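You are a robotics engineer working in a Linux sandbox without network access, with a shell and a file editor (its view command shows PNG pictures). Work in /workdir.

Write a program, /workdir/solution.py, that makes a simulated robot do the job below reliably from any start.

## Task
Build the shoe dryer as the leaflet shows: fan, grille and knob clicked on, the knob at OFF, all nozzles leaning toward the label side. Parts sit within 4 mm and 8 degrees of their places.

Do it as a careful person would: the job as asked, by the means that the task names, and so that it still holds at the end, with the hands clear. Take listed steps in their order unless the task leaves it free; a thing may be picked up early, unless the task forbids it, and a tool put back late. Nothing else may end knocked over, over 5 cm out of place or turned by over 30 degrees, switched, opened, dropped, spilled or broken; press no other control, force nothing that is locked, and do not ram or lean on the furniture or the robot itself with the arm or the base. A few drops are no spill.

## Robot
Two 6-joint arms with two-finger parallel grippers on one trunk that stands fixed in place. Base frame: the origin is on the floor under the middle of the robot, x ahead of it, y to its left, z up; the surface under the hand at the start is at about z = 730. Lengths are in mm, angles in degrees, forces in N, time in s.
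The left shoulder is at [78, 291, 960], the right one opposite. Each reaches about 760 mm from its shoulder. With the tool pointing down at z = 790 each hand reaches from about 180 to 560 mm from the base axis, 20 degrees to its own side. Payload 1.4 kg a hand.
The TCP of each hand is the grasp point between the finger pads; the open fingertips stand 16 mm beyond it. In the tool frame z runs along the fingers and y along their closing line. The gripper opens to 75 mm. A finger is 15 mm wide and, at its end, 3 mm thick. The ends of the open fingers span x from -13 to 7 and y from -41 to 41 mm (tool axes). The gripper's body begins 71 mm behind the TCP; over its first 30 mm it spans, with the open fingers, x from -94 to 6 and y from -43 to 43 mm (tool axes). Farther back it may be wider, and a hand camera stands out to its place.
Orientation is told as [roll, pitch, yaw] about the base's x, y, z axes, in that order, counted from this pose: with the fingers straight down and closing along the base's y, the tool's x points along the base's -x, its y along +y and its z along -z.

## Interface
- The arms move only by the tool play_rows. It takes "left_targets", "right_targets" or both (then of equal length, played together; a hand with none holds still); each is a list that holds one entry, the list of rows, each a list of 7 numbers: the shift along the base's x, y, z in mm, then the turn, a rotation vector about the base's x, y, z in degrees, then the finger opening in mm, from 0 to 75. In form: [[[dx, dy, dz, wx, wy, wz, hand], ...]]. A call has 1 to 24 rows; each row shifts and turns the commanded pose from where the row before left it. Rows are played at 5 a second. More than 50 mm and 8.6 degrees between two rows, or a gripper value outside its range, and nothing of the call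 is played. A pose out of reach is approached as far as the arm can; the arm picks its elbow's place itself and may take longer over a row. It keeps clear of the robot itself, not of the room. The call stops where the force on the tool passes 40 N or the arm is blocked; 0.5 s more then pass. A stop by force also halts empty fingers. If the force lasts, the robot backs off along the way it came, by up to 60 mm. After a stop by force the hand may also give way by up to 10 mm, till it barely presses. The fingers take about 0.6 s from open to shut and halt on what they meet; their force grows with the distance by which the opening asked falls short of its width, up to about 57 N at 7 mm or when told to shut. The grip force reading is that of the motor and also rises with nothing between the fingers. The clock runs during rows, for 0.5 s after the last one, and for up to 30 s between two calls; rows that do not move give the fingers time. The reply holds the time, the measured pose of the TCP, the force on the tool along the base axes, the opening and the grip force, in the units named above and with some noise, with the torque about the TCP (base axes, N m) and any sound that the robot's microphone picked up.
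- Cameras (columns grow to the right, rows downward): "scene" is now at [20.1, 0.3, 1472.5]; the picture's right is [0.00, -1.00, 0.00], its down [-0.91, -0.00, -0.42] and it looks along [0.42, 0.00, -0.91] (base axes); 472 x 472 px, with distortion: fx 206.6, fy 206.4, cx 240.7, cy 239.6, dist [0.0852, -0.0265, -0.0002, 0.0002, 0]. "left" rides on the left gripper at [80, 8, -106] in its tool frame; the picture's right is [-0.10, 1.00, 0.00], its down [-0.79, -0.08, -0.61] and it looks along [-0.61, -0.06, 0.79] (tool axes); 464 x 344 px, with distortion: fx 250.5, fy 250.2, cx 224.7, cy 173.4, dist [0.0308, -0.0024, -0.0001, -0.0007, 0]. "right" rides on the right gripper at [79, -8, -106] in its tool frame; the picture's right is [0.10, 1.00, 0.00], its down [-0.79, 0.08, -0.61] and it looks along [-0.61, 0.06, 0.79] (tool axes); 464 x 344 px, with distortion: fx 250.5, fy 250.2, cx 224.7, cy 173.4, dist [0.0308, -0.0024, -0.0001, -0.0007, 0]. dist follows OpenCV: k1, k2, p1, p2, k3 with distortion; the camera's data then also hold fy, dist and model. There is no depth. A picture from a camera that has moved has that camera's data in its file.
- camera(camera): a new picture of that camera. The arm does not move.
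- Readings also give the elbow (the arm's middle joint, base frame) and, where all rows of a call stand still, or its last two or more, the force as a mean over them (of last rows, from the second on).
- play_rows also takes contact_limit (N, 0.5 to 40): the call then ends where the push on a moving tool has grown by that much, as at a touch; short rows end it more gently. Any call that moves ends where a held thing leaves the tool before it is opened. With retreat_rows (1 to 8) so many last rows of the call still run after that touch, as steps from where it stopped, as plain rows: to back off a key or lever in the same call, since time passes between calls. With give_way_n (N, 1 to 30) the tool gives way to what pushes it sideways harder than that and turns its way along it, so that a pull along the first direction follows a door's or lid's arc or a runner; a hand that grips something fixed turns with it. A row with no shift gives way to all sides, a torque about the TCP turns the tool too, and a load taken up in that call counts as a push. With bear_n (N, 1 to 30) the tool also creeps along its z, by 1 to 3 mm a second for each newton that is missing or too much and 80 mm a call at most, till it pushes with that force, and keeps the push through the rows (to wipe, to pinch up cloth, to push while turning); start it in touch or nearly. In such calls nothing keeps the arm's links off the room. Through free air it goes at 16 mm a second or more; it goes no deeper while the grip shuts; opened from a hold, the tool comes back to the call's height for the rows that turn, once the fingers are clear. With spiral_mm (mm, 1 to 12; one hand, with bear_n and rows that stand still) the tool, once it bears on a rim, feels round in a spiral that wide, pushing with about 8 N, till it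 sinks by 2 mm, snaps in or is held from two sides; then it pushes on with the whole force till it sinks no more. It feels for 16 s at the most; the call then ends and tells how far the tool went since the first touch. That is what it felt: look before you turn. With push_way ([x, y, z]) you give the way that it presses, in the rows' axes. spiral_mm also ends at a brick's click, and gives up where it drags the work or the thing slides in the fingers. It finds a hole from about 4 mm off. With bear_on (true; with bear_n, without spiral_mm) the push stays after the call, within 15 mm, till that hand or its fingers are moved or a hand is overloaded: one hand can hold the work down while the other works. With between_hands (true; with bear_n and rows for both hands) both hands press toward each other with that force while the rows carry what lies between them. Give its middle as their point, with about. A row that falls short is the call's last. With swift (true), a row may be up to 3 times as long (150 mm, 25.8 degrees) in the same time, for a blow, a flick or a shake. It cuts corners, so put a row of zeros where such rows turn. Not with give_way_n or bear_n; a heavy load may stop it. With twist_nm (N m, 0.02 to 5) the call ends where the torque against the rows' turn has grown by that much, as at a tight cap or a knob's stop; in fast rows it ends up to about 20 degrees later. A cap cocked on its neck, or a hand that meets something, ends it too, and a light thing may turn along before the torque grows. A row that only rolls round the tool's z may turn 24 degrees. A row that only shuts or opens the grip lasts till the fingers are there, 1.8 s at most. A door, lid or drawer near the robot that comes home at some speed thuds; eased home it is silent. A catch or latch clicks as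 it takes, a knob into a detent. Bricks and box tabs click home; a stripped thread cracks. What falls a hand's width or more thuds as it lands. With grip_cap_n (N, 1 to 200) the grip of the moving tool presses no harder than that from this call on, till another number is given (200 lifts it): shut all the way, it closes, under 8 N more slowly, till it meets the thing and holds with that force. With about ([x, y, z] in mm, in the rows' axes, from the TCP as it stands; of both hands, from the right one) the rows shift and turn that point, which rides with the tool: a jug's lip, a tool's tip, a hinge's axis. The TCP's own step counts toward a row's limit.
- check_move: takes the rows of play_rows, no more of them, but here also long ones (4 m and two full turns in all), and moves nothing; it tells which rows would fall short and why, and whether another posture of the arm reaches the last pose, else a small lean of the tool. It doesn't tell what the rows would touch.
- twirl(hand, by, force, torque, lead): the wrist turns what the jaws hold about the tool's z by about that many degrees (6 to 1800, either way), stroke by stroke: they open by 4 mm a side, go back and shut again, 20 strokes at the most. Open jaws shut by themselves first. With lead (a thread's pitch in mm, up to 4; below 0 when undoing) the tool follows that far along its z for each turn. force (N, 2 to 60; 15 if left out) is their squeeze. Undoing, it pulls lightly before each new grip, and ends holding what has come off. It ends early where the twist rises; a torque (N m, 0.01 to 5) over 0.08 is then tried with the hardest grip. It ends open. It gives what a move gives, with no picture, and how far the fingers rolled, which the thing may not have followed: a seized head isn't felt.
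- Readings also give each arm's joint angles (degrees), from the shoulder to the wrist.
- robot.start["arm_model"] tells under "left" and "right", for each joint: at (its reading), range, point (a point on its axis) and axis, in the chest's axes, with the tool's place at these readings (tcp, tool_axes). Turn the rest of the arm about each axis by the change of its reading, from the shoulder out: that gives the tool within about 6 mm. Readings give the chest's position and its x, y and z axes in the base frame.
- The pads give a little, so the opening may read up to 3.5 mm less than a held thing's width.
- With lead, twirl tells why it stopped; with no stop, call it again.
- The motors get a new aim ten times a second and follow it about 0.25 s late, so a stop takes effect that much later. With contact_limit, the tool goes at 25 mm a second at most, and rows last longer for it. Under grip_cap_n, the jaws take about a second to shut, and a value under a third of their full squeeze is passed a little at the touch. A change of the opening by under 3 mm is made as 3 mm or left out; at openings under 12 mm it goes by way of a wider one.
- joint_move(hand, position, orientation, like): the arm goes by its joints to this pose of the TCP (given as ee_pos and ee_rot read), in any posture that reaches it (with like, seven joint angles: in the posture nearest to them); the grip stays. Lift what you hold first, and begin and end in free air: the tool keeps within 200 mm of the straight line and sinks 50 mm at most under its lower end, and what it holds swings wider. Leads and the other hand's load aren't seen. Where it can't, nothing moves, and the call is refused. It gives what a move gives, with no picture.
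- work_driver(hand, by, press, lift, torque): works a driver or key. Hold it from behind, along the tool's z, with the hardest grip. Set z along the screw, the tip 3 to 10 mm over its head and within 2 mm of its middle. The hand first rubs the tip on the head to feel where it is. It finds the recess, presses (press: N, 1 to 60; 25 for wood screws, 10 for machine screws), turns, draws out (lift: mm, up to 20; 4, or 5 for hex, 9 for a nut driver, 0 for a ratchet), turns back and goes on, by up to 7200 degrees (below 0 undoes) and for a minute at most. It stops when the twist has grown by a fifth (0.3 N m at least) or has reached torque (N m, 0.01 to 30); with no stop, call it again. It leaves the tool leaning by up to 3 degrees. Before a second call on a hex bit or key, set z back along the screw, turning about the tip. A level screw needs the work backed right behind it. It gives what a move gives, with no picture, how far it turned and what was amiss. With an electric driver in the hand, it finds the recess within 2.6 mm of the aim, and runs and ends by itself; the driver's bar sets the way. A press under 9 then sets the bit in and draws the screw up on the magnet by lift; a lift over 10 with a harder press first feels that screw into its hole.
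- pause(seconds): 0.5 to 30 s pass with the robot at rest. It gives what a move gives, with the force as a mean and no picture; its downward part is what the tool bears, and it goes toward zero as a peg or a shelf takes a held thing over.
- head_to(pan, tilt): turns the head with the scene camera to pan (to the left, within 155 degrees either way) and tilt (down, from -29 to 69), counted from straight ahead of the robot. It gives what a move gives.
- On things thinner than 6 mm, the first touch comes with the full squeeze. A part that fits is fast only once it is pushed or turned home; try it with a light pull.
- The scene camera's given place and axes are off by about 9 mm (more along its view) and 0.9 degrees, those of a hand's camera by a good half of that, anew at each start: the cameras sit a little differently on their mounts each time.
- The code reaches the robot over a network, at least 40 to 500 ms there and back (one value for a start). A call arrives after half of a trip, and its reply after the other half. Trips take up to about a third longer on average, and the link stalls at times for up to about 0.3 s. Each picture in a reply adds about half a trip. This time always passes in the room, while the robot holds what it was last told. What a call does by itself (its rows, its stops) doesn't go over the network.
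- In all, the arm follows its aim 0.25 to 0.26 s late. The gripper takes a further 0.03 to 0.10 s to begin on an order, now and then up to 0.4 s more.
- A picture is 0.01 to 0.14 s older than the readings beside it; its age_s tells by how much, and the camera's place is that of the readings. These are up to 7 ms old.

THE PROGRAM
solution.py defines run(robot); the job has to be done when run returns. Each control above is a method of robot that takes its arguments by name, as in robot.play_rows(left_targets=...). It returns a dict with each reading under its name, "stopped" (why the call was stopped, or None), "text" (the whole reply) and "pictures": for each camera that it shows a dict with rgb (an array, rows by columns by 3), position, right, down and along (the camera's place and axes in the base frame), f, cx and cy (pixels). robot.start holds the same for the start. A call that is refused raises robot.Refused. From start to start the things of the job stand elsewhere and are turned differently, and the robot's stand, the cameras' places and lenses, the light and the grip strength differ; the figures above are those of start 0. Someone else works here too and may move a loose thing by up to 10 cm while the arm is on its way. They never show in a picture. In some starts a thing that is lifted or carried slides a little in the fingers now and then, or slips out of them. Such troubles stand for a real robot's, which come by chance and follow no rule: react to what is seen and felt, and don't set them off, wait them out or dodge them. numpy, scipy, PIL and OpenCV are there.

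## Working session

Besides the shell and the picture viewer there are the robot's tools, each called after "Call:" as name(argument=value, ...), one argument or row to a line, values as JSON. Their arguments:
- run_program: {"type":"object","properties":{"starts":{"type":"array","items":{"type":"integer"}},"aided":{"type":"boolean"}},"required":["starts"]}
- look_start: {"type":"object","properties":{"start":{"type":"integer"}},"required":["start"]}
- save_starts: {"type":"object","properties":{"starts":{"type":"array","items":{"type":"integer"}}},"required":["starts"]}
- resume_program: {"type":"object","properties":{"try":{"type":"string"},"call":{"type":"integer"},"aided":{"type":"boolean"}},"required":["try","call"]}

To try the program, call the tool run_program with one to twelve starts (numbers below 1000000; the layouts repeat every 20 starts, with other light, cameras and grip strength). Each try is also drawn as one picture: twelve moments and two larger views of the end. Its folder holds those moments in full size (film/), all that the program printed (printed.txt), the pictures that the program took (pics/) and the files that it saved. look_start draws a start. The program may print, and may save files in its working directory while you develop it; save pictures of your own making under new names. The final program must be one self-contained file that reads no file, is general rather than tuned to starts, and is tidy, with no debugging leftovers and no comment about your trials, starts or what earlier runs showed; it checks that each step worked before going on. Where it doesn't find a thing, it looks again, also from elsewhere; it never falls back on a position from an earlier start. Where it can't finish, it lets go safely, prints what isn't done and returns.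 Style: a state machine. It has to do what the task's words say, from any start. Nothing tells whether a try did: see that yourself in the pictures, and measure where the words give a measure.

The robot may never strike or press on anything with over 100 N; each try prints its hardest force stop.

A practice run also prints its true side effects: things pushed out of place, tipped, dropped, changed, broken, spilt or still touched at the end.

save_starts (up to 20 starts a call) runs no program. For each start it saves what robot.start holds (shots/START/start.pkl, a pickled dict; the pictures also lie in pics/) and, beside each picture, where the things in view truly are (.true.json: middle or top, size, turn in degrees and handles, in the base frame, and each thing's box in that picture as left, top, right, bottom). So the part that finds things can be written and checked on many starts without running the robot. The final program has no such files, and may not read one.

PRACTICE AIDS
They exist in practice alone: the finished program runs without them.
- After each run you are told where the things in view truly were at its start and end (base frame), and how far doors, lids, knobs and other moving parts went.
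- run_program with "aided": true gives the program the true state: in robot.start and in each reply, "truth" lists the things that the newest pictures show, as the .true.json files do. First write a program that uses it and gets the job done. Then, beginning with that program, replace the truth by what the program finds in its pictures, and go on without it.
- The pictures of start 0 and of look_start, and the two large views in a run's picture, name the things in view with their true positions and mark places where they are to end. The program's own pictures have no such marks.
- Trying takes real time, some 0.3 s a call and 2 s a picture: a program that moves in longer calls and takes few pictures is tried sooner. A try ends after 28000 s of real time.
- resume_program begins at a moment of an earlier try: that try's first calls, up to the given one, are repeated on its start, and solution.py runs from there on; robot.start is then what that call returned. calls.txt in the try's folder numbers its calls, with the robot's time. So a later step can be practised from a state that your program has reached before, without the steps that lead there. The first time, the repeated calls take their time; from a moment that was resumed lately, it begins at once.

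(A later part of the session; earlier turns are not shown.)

Call:
run_program(
  starts=[25,32,34,35,38,39],
)

```text
start 25: the program ran to its end; ended at 1364 s after 908 calls; force stops 0; side effects: none; picture: runs/045_start25/film.png
truly, at the start (base frame, mm): white dryer base middle [542.0, -41.0, 775.0], turned -88.0 degrees; blue air filter middle [329.0, 222.0, 747.0], turned 20.0 degrees; short air tube middle [604.0, 289.0, 777.0], turned -33.0 degrees; small orange nozzle middle [496.0, 244.0, 771.0], turned 103.0 degrees; short air tube middle [578.0, -232.0, 777.0], turned -107.0 degrees; small orange nozzle middle [498.0, -306.0, 753.0], turned 0.0 degrees; long air tube middle [658.0, 207.0, 795.0], turned -74.0 degrees; large orange nozzle middle [435.0, 372.0, 780.0], turned -105.0 degrees; long air tube middle [367.0, -391.0, 805.0], turned 66.0 degrees; large orange nozzle middle [505.0, -403.0, 780.0], turned -144.0 degrees; black fan rotor middle [502.0, 180.0, 754.0], turned 134.0 degrees; grey fan grille middle [389.0, -98.0, 749.0], turned -88.0 degrees; black timer knob middle [429.0, -187.0, 748.0], turned -117.0 degrees; brown work board middle [487.0, -43.0, 744.0], turned -88.0 degrees
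truly, at the end (base frame, mm): white dryer base middle [542.0, -41.0, 775.0], turned -88.0 degrees; blue air filter middle [503.0, -10.0, 807.0], turned -1.0 degrees; short air tube middle [500.0, 66.0, 821.0], turned -88.0 degrees; small orange nozzle middle [489.0, 65.0, 876.0], turned -88.0 degrees; short air tube middle [506.0, -151.0, 821.0], turned -87.0 degrees; small orange nozzle middle [507.0, -305.0, 756.0], turned 26.0 degrees; long air tube middle [586.0, 14.0, 849.0], turned -88.0 degrees; large orange nozzle middle [435.0, 372.0, 780.0], turned -105.0 degrees; long air tube middle [590.0, -95.0, 849.0], turned 91.0 degrees; large orange nozzle middle [505.0, -403.0, 780.0], turned -144.0 degrees; grey fan grille middle [503.0, -11.0, 810.0], turned -65.0 degrees; black timer knob middle [502.0, -87.0, 809.0], turned -87.0 degrees
PICK: the fingers did not close on the small nozzle
PICK: the fingers did not close on the small nozzle
PICK: the fingers did not close on the small nozzle
Not done: a small nozzle is not fitted.
Not done: a large nozzle is not fitted.
Not done: a large nozzle is not fitted.

start 32: the program ran to its end; ended at 1589 s after 997 calls; force stops 0; side effects: none; picture: runs/045_start32/film.png
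truly, at the start (base frame, mm): white dryer base middle [489.0, -85.0, 775.0], turned -92.0 degrees; blue air filter middle [325.0, 175.0, 747.0], turned 53.0 degrees; short air tube middle [562.0, 170.0, 777.0], turned 110.0 degrees; small orange nozzle middle [471.0, 141.0, 771.0], turned 169.0 degrees; small orange nozzle middle [462.0, -332.0, 771.0], turned 27.0 degrees; long air tube middle [595.0, 280.0, 805.0], turned 178.0 degrees; large orange nozzle middle [365.0, 263.0, 780.0], turned 148.0 degrees; long air tube middle [569.0, -477.0, 805.0], turned -163.0 degrees; large orange nozzle middle [436.0, -469.0, 780.0], turned -44.0 degrees; black fan rotor middle [318.0, 60.0, 754.0], turned 126.0 degrees; grey fan grille middle [296.0, -150.0, 749.0], turned -91.0 degrees; black timer knob middle [262.0, -261.0, 745.0], turned 91.0 degrees; brown work board middle [434.0, -83.0, 744.0], turned -92.0 degrees
truly, at the end (base frame, mm): white dryer base middle [489.0, -84.0, 775.0], turned -92.0 degrees; blue air filter middle [453.0, -51.0, 807.0], turned 16.0 degrees; short air tube middle [451.0, 25.0, 821.0], turned 88.0 degrees; small orange nozzle middle [441.0, 24.0, 876.0], turned -91.0 degrees; short air tube middle [446.0, -192.0, 821.0], turned -92.0 degrees; small orange nozzle middle [437.0, -192.0, 876.0], turned -92.0 degrees; long air tube middle [535.0, -30.0, 849.0], turned 89.0 degrees; large orange nozzle middle [518.0, -30.0, 940.0], turned -91.0 degrees; long air tube middle [533.0, -140.0, 849.0], turned -92.0 degrees; large orange nozzle middle [518.0, -139.0, 940.0], turned -93.0 degrees; grey fan grille middle [452.0, -51.0, 810.0], turned 177.0 degrees; black timer knob middle [446.0, -127.0, 809.0], turned -91.0 degrees

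start 34: the program ran to its end; ended at 1693 s after 1246 calls; force stops 0; side effects: none; picture: runs/045_start34/film.png
truly, at the start (base frame, mm): white dryer base middle [485.0, -130.0, 775.0], turned -90.0 degrees; blue air filter middle [263.0, -98.0, 745.0], turned -180.0 degrees; short air tube middle [570.0, 246.0, 777.0], turned -1.0 degrees; small orange nozzle middle [455.0, 118.0, 771.0], turned -32.0 degrees; short air tube middle [497.0, -370.0, 777.0], turned 49.0 degrees; small orange nozzle middle [385.0, -360.0, 775.0], turned -90.0 degrees; long air tube middle [539.0, 128.0, 805.0], turned 78.0 degrees; large orange nozzle middle [416.0, 334.0, 744.0], turned -169.0 degrees; long air tube middle [479.0, -536.0, 805.0], turned 3.0 degrees; large orange nozzle middle [466.0, -461.0, 780.0], turned -148.0 degrees; black fan rotor middle [327.0, 192.0, 754.0], turned 115.0 degrees; grey fan grille middle [283.0, -176.0, 749.0], turned -62.0 degrees; black timer knob middle [330.0, -257.0, 748.0], turned -140.0 degrees; brown work board middle [430.0, -130.0, 744.0], turned -90.0 degrees
truly, at the end (base frame, mm): white dryer base middle [486.0, -130.0, 775.0], turned -90.0 degrees; blue air filter middle [447.0, -97.0, 807.0], turned -1.0 degrees; short air tube middle [446.0, -21.0, 821.0], turned -91.0 degrees; small orange nozzle middle [436.0, -22.0, 876.0], turned -91.0 degrees; short air tube middle [446.0, -238.0, 821.0], turned 91.0 degrees; small orange nozzle middle [437.0, -238.0, 876.0], turned -90.0 degrees; long air tube middle [531.0, -76.0, 849.0], turned 90.0 degrees; large orange nozzle middle [514.0, -75.0, 940.0], turned -90.0 degrees; long air tube middle [531.0, -184.0, 849.0], turned 92.0 degrees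; large orange nozzle middle [514.0, -183.0, 940.0], turned -90.0 degrees; grey fan grille middle [448.0, -98.0, 810.0], turned -59.0 degrees; black timer knob middle [444.0, -174.0, 809.0], turned -89.0 degrees
INSERT: the filter does not go in

start 35: the program ran to its end; ended at 1168 s after 894 calls; force stops 0; side effects: none; picture: runs/045_start35/film.png
truly, at the start (base frame, mm): white dryer base middle [435.0, 70.0, 775.0], turned -90.0 degrees; blue air filter middle [209.0, 167.0, 744.0], turned 47.0 degrees; short air tube middle [489.0, 327.0, 777.0], turned 25.0 degrees; small orange nozzle middle [335.0, 300.0, 775.0], turned -90.0 degrees; short air tube middle [570.0, -225.0, 767.0], turned 166.0 degrees; small orange nozzle middle [399.0, -145.0, 771.0], turned 22.0 degrees; long air tube middle [488.0, 455.0, 805.0], turned 77.0 degrees; large orange nozzle middle [281.0, 444.0, 780.0], turned -38.0 degrees; long air tube middle [442.0, -349.0, 805.0], turned 141.0 degrees; large orange nozzle middle [401.0, -240.0, 780.0], turned 17.0 degrees; black fan rotor middle [423.0, 378.0, 754.0], turned -38.0 degrees; grey fan grille middle [240.0, 29.0, 749.0], turned 169.0 degrees; black timer knob middle [269.0, -111.0, 748.0], turned 36.0 degrees; brown work board middle [380.0, 70.0, 744.0], turned -90.0 degrees
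truly, at the end (base frame, mm): white dryer base middle [435.0, 70.0, 775.0], turned -90.0 degrees; blue air filter middle [396.0, 102.0, 807.0], turned -61.0 degrees; short air tube middle [394.0, 178.0, 821.0], turned -90.0 degrees; small orange nozzle middle [384.0, 177.0, 876.0], turned -90.0 degrees; short air tube middle [395.0, -37.0, 821.0], turned -90.0 degrees; small orange nozzle middle [386.0, -36.0, 876.0], turned -90.0 degrees; long air tube middle [481.0, 126.0, 849.0], turned 90.0 degrees; large orange nozzle middle [464.0, 126.0, 940.0], turned -90.0 degrees; long air tube middle [481.0, 15.0, 849.0], turned -90.0 degrees; large orange nozzle middle [465.0, 14.0, 940.0], turned -90.0 degrees; grey fan grille middle [397.0, 102.0, 810.0], turned -166.0 degrees; black timer knob middle [393.0, 26.0, 809.0], turned -90.0 degrees
CHOOSE: no free path

start 38: the program ran to its end; ended at 1286 s after 855 calls; force stops 0; side effects: none; picture: runs/045_start38/film.png
truly, at the start (base frame, mm): white dryer base middle [485.0, -80.0, 775.0], turned -90.0 degrees; blue air filter middle [274.0, 140.0, 747.0], turned 118.0 degrees; short air tube middle [566.0, 259.0, 777.0], turned -64.0 degrees; small orange nozzle middle [464.0, 171.0, 771.0], turned 18.0 degrees; short air tube middle [551.0, -265.0, 777.0], turned 87.0 degrees; small orange nozzle middle [463.0, -290.0, 771.0], turned 138.0 degrees; long air tube middle [667.0, 196.0, 747.0], turned -90.0 degrees; large orange nozzle middle [475.0, 305.0, 780.0], turned -19.0 degrees; long air tube middle [315.0, -348.0, 805.0], turned -92.0 degrees; large orange nozzle middle [472.0, -495.0, 780.0], turned -31.0 degrees; black fan rotor middle [369.0, 322.0, 754.0], turned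 144.0 degrees; grey fan grille middle [330.0, -132.0, 749.0], turned -90.0 degrees; black timer knob middle [363.0, -266.0, 748.0], turned 177.0 degrees; brown work board middle [430.0, -80.0, 744.0], turned -90.0 degrees
truly, at the end (base frame, mm): white dryer base middle [485.0, -80.0, 775.0], turned -90.0 degrees; blue air filter middle [447.0, -48.0, 807.0], turned 112.0 degrees; short air tube middle [444.0, 28.0, 821.0], turned -90.0 degrees; small orange nozzle middle [434.0, 29.0, 876.0], turned -91.0 degrees; short air tube middle [445.0, -189.0, 821.0], turned 90.0 degrees; small orange nozzle middle [522.0, -342.0, 758.0], turned -9.0 degrees; long air tube middle [530.0, -25.0, 849.0], turned -91.0 degrees; large orange nozzle middle [475.0, 305.0, 780.0], turned -19.0 degrees; long air tube middle [531.0, -134.0, 849.0], turned -91.0 degrees; large orange nozzle middle [472.0, -495.0, 780.0], turned -31.0 degrees; grey fan grille middle [447.0, -48.0, 810.0], turned -103.0 degrees; black timer knob middle [443.0, -124.0, 809.0], turned -90.0 degrees
PICK: the small nozzle is not where it was
Not done: a small nozzle is not fitted.
Not done: a large nozzle is not fitted.
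Not done: a large nozzle is not fitted.

start 39: the program ran to its end; ended at 1641 s after 1239 calls; force stops 0; side effects: none; picture: runs/045_start39/film.png
truly, at the start (base frame, mm): white dryer base middle [535.0, -130.0, 775.0], turned -90.0 degrees; blue air filter middle [316.0, -94.0, 746.0], turned -164.0 degrees; short air tube middle [609.0, 126.0, 777.0], turned 29.0 degrees; small orange nozzle middle [484.0, 157.0, 771.0], turned 166.0 degrees; small orange nozzle middle [494.0, -331.0, 771.0], turned 65.0 degrees; long air tube middle [733.0, 222.0, 751.0], turned -162.0 degrees; large orange nozzle middle [497.0, 393.0, 752.0], turned -34.0 degrees; long air tube middle [333.0, -420.0, 805.0], turned 123.0 degrees; large orange nozzle middle [539.0, -419.0, 780.0], turned 99.0 degrees; black fan rotor middle [396.0, 43.0, 754.0], turned 42.0 degrees; grey fan grille middle [314.0, -181.0, 748.0], turned 174.0 degrees; black timer knob middle [341.0, -264.0, 748.0], turned -145.0 degrees; brown work board middle [480.0, -130.0, 744.0], turned -90.0 degrees
truly, at the end (base frame, mm): white dryer base middle [535.0, -130.0, 775.0], turned -90.0 degrees; blue air filter middle [498.0, -98.0, 807.0], turned 75.0 degrees; short air tube middle [495.0, -21.0, 821.0], turned 90.0 degrees; small orange nozzle middle [484.0, -21.0, 876.0], turned -90.0 degrees; short air tube middle [496.0, -238.0, 821.0], turned 93.0 degrees; small orange nozzle middle [486.0, -237.0, 876.0], turned -90.0 degrees; long air tube middle [580.0, -74.0, 849.0], turned 90.0 degrees; large orange nozzle middle [563.0, -74.0, 940.0], turned -90.0 degrees; long air tube middle [579.0, -185.0, 849.0], turned 90.0 degrees; large orange nozzle middle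 [563.0, -186.0, 940.0], turned -90.0 degrees; grey fan grille middle [497.0, -98.0, 810.0], turned -110.0 degrees; black timer knob middle [493.0, -174.0, 809.0], turned -90.0 degrees
PICK: the hand met something
PUT_DOWN: the large nozzle is not where it was
```

```bash
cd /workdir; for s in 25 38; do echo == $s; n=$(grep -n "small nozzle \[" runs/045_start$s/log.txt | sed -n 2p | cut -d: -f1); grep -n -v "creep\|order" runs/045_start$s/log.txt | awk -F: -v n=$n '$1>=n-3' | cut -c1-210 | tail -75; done
```

```text
== 25
699:  targets [[499, -305, 753], [500, -285, 752], [505, -340, 752]]
700:    in seat small nozzle 0.0 [0.9 2.8 0.5 2.5 1.1 1.3]
701:    small nozzle [0.92] [ 506. -305.  756.]
702:761 CHOOSE 1132.8
703:   small nozzle [(8.5, [('left', [489.0, 242.0, 740.0], 0), ('left', [368.0, 50.0, 740.0], 0), ('right', [368.0, 50.0, 740.0], 40), ('right', [501.0, 66.0, 845.0], 40)])]
704:762 PICK 1132.8
705:    refit small nozzle True 85 1.0 [1.3 0.1 0.2 0.1 0.  0.3] -0.11
706:    shot 053 small nozzle
713:    refit small nozzle True 108 0.88 [-0.2  0.2  0.1 -0.1 -0.   0.1] -0.19
714:    shot 054 small nozzle
715:    before [-0.2  0.5 -0.4  0.   0.2  0.1]
716:    width 33.0 33.6 [ 0.4  0.5  0.4 -0.   0.1  0.1]
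722:    hold [(31, 44), (32, 47)] [-0.1  0.1 -0.2  0.1 -0.1 -0.3] -0.01
723:780 CARRY 1157.9
724:   carry [(8.2, [('left', [501.0, 66.0, 845.0], 0), ('left', [368.0, 50.0, 740.0], 0), ('right', [368.0, 50.0, 740.0], 40), ('right', [501.0, 66.0, 845.0], 40)])]
725:780 PUT_DOWN 1157.9
726:    hold [(36, 46), (35, 47)] [ 0.   0.   0.2 -0.1 -0.2 -0. ] 0.0
736:      loosened 33.3 5.3 [-0.2 -0.6  0.1]
752:    refit small nozzle True 89 0.9 [ 0.2 -1.2  0.3 -0.4  0.5  0.1] 0.03
753:    shot 055 small nozzle
754:810 CHOOSE 1196.3
755:   small nozzle [(1.0, [('right', [370.0, 50.0, 740.0], 39), ('right', [501.0, 66.0, 845.0], 40)])]
756:813 PICK 1202.4
757:    refit small nozzle True 90 0.82 [-1.  -2.2 -0.6 -0.6 -0.2 -0.9] -0.04
758:    shot 056 small nozzle
766:    refit small nozzle True 117 0.83 [ 0.1 -0.1 -0.2  0.2  0.3  0.4] -0.13
767:    shot 057 small nozzle
768:    before [ 0.1  0.5 -1.   0.5 -0.3  0. ]
769:    width 33.0 33.6 [ 0.3 -0.1 -0.9  0.4 -0.4  0.3]
776:    hold [(47, 73), (49, 73)] [-0.   0.  -0.  -1.  -2.6 -0.8] -0.0
777:833 CARRY 1226.5
778:   carry [(1.9, [('right', [501.0, 66.0, 845.0], 37), ('right', [501.0, 66.0, 845.0], 37)])]
779:833 INSERT 1226.5
780:    hold [(68, 73)] [ 0.  -0.  -0.   0.2 -0.1 -0.2] -0.05
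781:    base [(True, 'base', 100, 0.97, 0.21, 1.96)]
782:    seen 102 0.97 [-0.4 -0.1  0.2  0.  -0.1  0.1]
783:    tube 74 0.94 [ 0.5 -0.8  0.5]
784:    shot 058 hover
790:    seen 101 0.97 [-0.1 -0.6  0.4  0.1 -0.1  0. ]
791:    tube 70 0.93 [ 0.5 -0.7  0.1]
792:    shot 059 hover
793:    servo [-0.6  0.4 18.1]
795:    seen 96 0.98 [ 0.1 -0.9  0.2  0.1 -0.1 -0. ]
796:    tube 69 0.91 [ 0.4 -0.7  0.1]
797:    shot 060 hover
798:    servo [-0.5  0.6 18.6]
803:    seen 90 0.97 [ 0.7 -1.3  0.4  0.   0.  -0.1]
804:    tube 69 0.89 [ 0.2 -0.6  0. ]
805:    shot 061 hover
806:    servo [-0.6  0.1 17.1]
819:   try (0, 0) True [-2.5  1.1 -3.8] 11.0
830:872 CHECK 1275.5
831:    refit small nozzle True 66 0.92 [-0.1 -0.6  0.4  0.1  0.6  0.6] -0.19
832:    shot 062 small nozzle
833:   seated small nozzle [ 0.6  0.6 -0.3] [-0.4  0.3  0.8]
834:   seated small nozzle [ 0.6  0.6 -0.3] [-0.4  0.3  0.8]
835:873 CHOOSE 1275.5
836:   small nozzle [None, None]
837:876 FIND 1281.4
838:  targets [[506, -305, 756], [500, -285, 752], [505, -340, 752]]
839:    in seat small nozzle 0.0 [ 2.3 -1.7  0.7 -1.8 -0.3 -1.8]
840:    small nozzle [0.92] [ 506. -305.  756.]
841:891 CHOOSE 1316.9
842:   small nozzle [None, None]
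843:892 FIND 1316.9
844:  targets [[506, -305, 756], [500, -285, 752], [505, -340, 752]]
845:    in seat small nozzle 0.0 [ 1.7 -2.2  0.3 -3.2  0.9 -1.5]
846:    small nozzle [0.94] [ 506. -305.  756.]
847:907 CHOOSE 1358.7
848:   small nozzle [None, None]
849:908 LET_GO 1358.7
850:908 WITHDRAW 1358.7
851:Not done: a small nozzle is not fitted.
852:Not done: a large nozzle is not fitted.
853:Not done: a large nozzle is not fitted.
== 38
668:685 RECOVER 991.6
669:685 FIND 991.6
670:  targets [[465, -288, 771], [535, -370, 752], [540, -315, 752]]
671:    in seat small nozzle 0.0 [ 1.  -1.1  0.5  0.4  3.3 -0.2]
672:    small nozzle [0.87] [ 526. -339.  759.]
673:702 CHOOSE 1024.0
674:   small nozzle [None, None]
675:   small nozzle [(7.9, [('left', [464.0, 184.0, 740.0], 0), ('left', [334.0, -1.0, 740.0], 0), ('right', [334.0, -1.0, 740.0], 20), ('right', [448.0, 31.0, 845.0], 20)])]
676:703 PICK 1024.0
677:    refit small nozzle True 96 0.96 [ 0.6 -0.   0.5 -0.3 -0.  -0.2] 0.14
678:    shot 054 small nozzle
685:    refit small nozzle True 115 0.84 [-0.1  0.4 -0.5  0.  -0.1  0.1] -0.2
686:    shot 055 small nozzle
687:    before [ 0.3 -0.  -1.2 -0.1  0.  -0.2]
688:    width 33.0 34.3 [-0.2 -0.8 -1.4 -0.2  0.3 -0.3]
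694:    hold [(26, 38), (26, 38)] [ 0.   0.  -0.2  0.1 -0.5 -0.6] 0.02
695:721 CARRY 1061.6
696:   carry [(7.7, [('left', [448.0, 31.0, 845.0], 1), ('left', [334.0, -1.0, 740.0], 1), ('right', [334.0, -1.0, 740.0], 20), ('right', [448.0, 31.0, 845.0], 20)])]
697:721 PUT_DOWN 1061.6
698:    hold [(26, 37), (27, 38)] [-0.   0.  -0.1 -0.1  0.1 -0.1] 0.0
713:      loosened 33.7 5.6 [-0.   0.5 -0.5]
728:    refit small nozzle True 101 0.87 [-1.5  0.3 -0.   0.3 -1.1  1.7] -0.2
729:    shot 056 small nozzle
730:755 CHOOSE 1106.9
731:   small nozzle [None, None]
732:   small nozzle [(0.5, [('right', [333.0, -0.0, 740.0], 21), ('right', [448.0, 31.0, 845.0], 20)])]
733:758 PICK 1113.5
734:    refit small nozzle True 64 0.76 [-0.7 -1.1 -0.1 -0.2  0.9 -0.3] 0.08
735:    shot 057 small nozzle
745:    refit small nozzle True 77 0.79 [-0.2 -0.5  0.  -0.2  0.1 -0.2] 0.12
746:    shot 058 small nozzle
747:    before [-0.5 -1.4 -1.5 -0.1  0.1 -0.4]
748:    width 33.0 33.6 [-0.6 -1.  -1.  -0.1  0.1 -0.3]
754:    hold [(43, 61), (44, 61)] [ 0.5  0.2  0.1 -0.1 -0.1  0.7] 0.13
755:779 CARRY 1148.7
756:   carry [(0.1, [('right', [448.0, 31.0, 845.0], 20), ('right', [448.0, 31.0, 845.0], 20)])]
757:779 INSERT 1148.7
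758:    hold [(45, 60), (45, 60)] [0.  0.  0.1 0.1 0.2 0.1] -0.13
759:    base [(True, 'base', 99, 0.99, 0.89, 1.84)]
760:    seen 105 0.99 [-0.2 -0.3  0.   0.1 -0.1  0. ]
761:    tube 64 0.9 [-0.2  0.1  0.2]
762:    shot 059 hover
772:    seen 102 0.99 [-1.2  1.  -0.1  0.  -0.1  0.2]
773:    tube 60 0.86 [-0.4  0.  -0.1]
774:    shot 060 hover
775:    servo [ 2.  -1.1 20.6]
780:    seen 103 0.97 [-1.2  1.  -0.1  0.1 -0.1  0.2]
781:    tube 58 0.83 [-0.4  0.1 -0.1]
782:    shot 061 hover
783:    servo [-0.   0.4 18.6]
796:   try (0, 0) True [-1.1  0.1 -2.7] 11.0
806:819 CHECK 1200.8
807:    refit small nozzle True 46 0.91 [-0.2  0.2 -0.1 -0.1  0.5 -0.5] -0.22
808:    shot 062 small nozzle
809:   seated small nozzle [-1.1 -0.7 -0.6] [-0.2  0.  -0.8]
810:   seated small nozzle [-1.1 -0.7 -0.6] [-0.2  0.  -0.8]
811:820 CHOOSE 1200.8
812:   small nozzle [None, None]
813:823 FIND 1206.4
814:  targets [[526, -339, 759], [535, -370, 752], [540, -315, 752]]
815:    in seat small nozzle 0.0 [ 3.1 -1.   0.5 -0.2 -2.4 -2.8]
816:    small nozzle [0.93] [ 525. -339.  759.]
817:838 CHOOSE 1240.5
818:   small nozzle [None, None]
819:839 FIND 1240.5
820:  targets [[525, -339, 759], [540, -370, 752], [535, -315, 752]]
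821:    in seat small nozzle 0.0 [ 1.3 -1.2  0.6  0.3  3.3 -0.2]
822:    small nozzle [0.95] [ 525. -339.  759.]
823:854 CHOOSE 1281.4
824:   small nozzle [None, None]
825:855 LET_GO 1281.4
826:855 WITHDRAW 1281.4
827:Not done: a small nozzle is not fitted.
828:Not done: a large nozzle is not fitted.
829:Not done: a large nozzle is not fitted.
```

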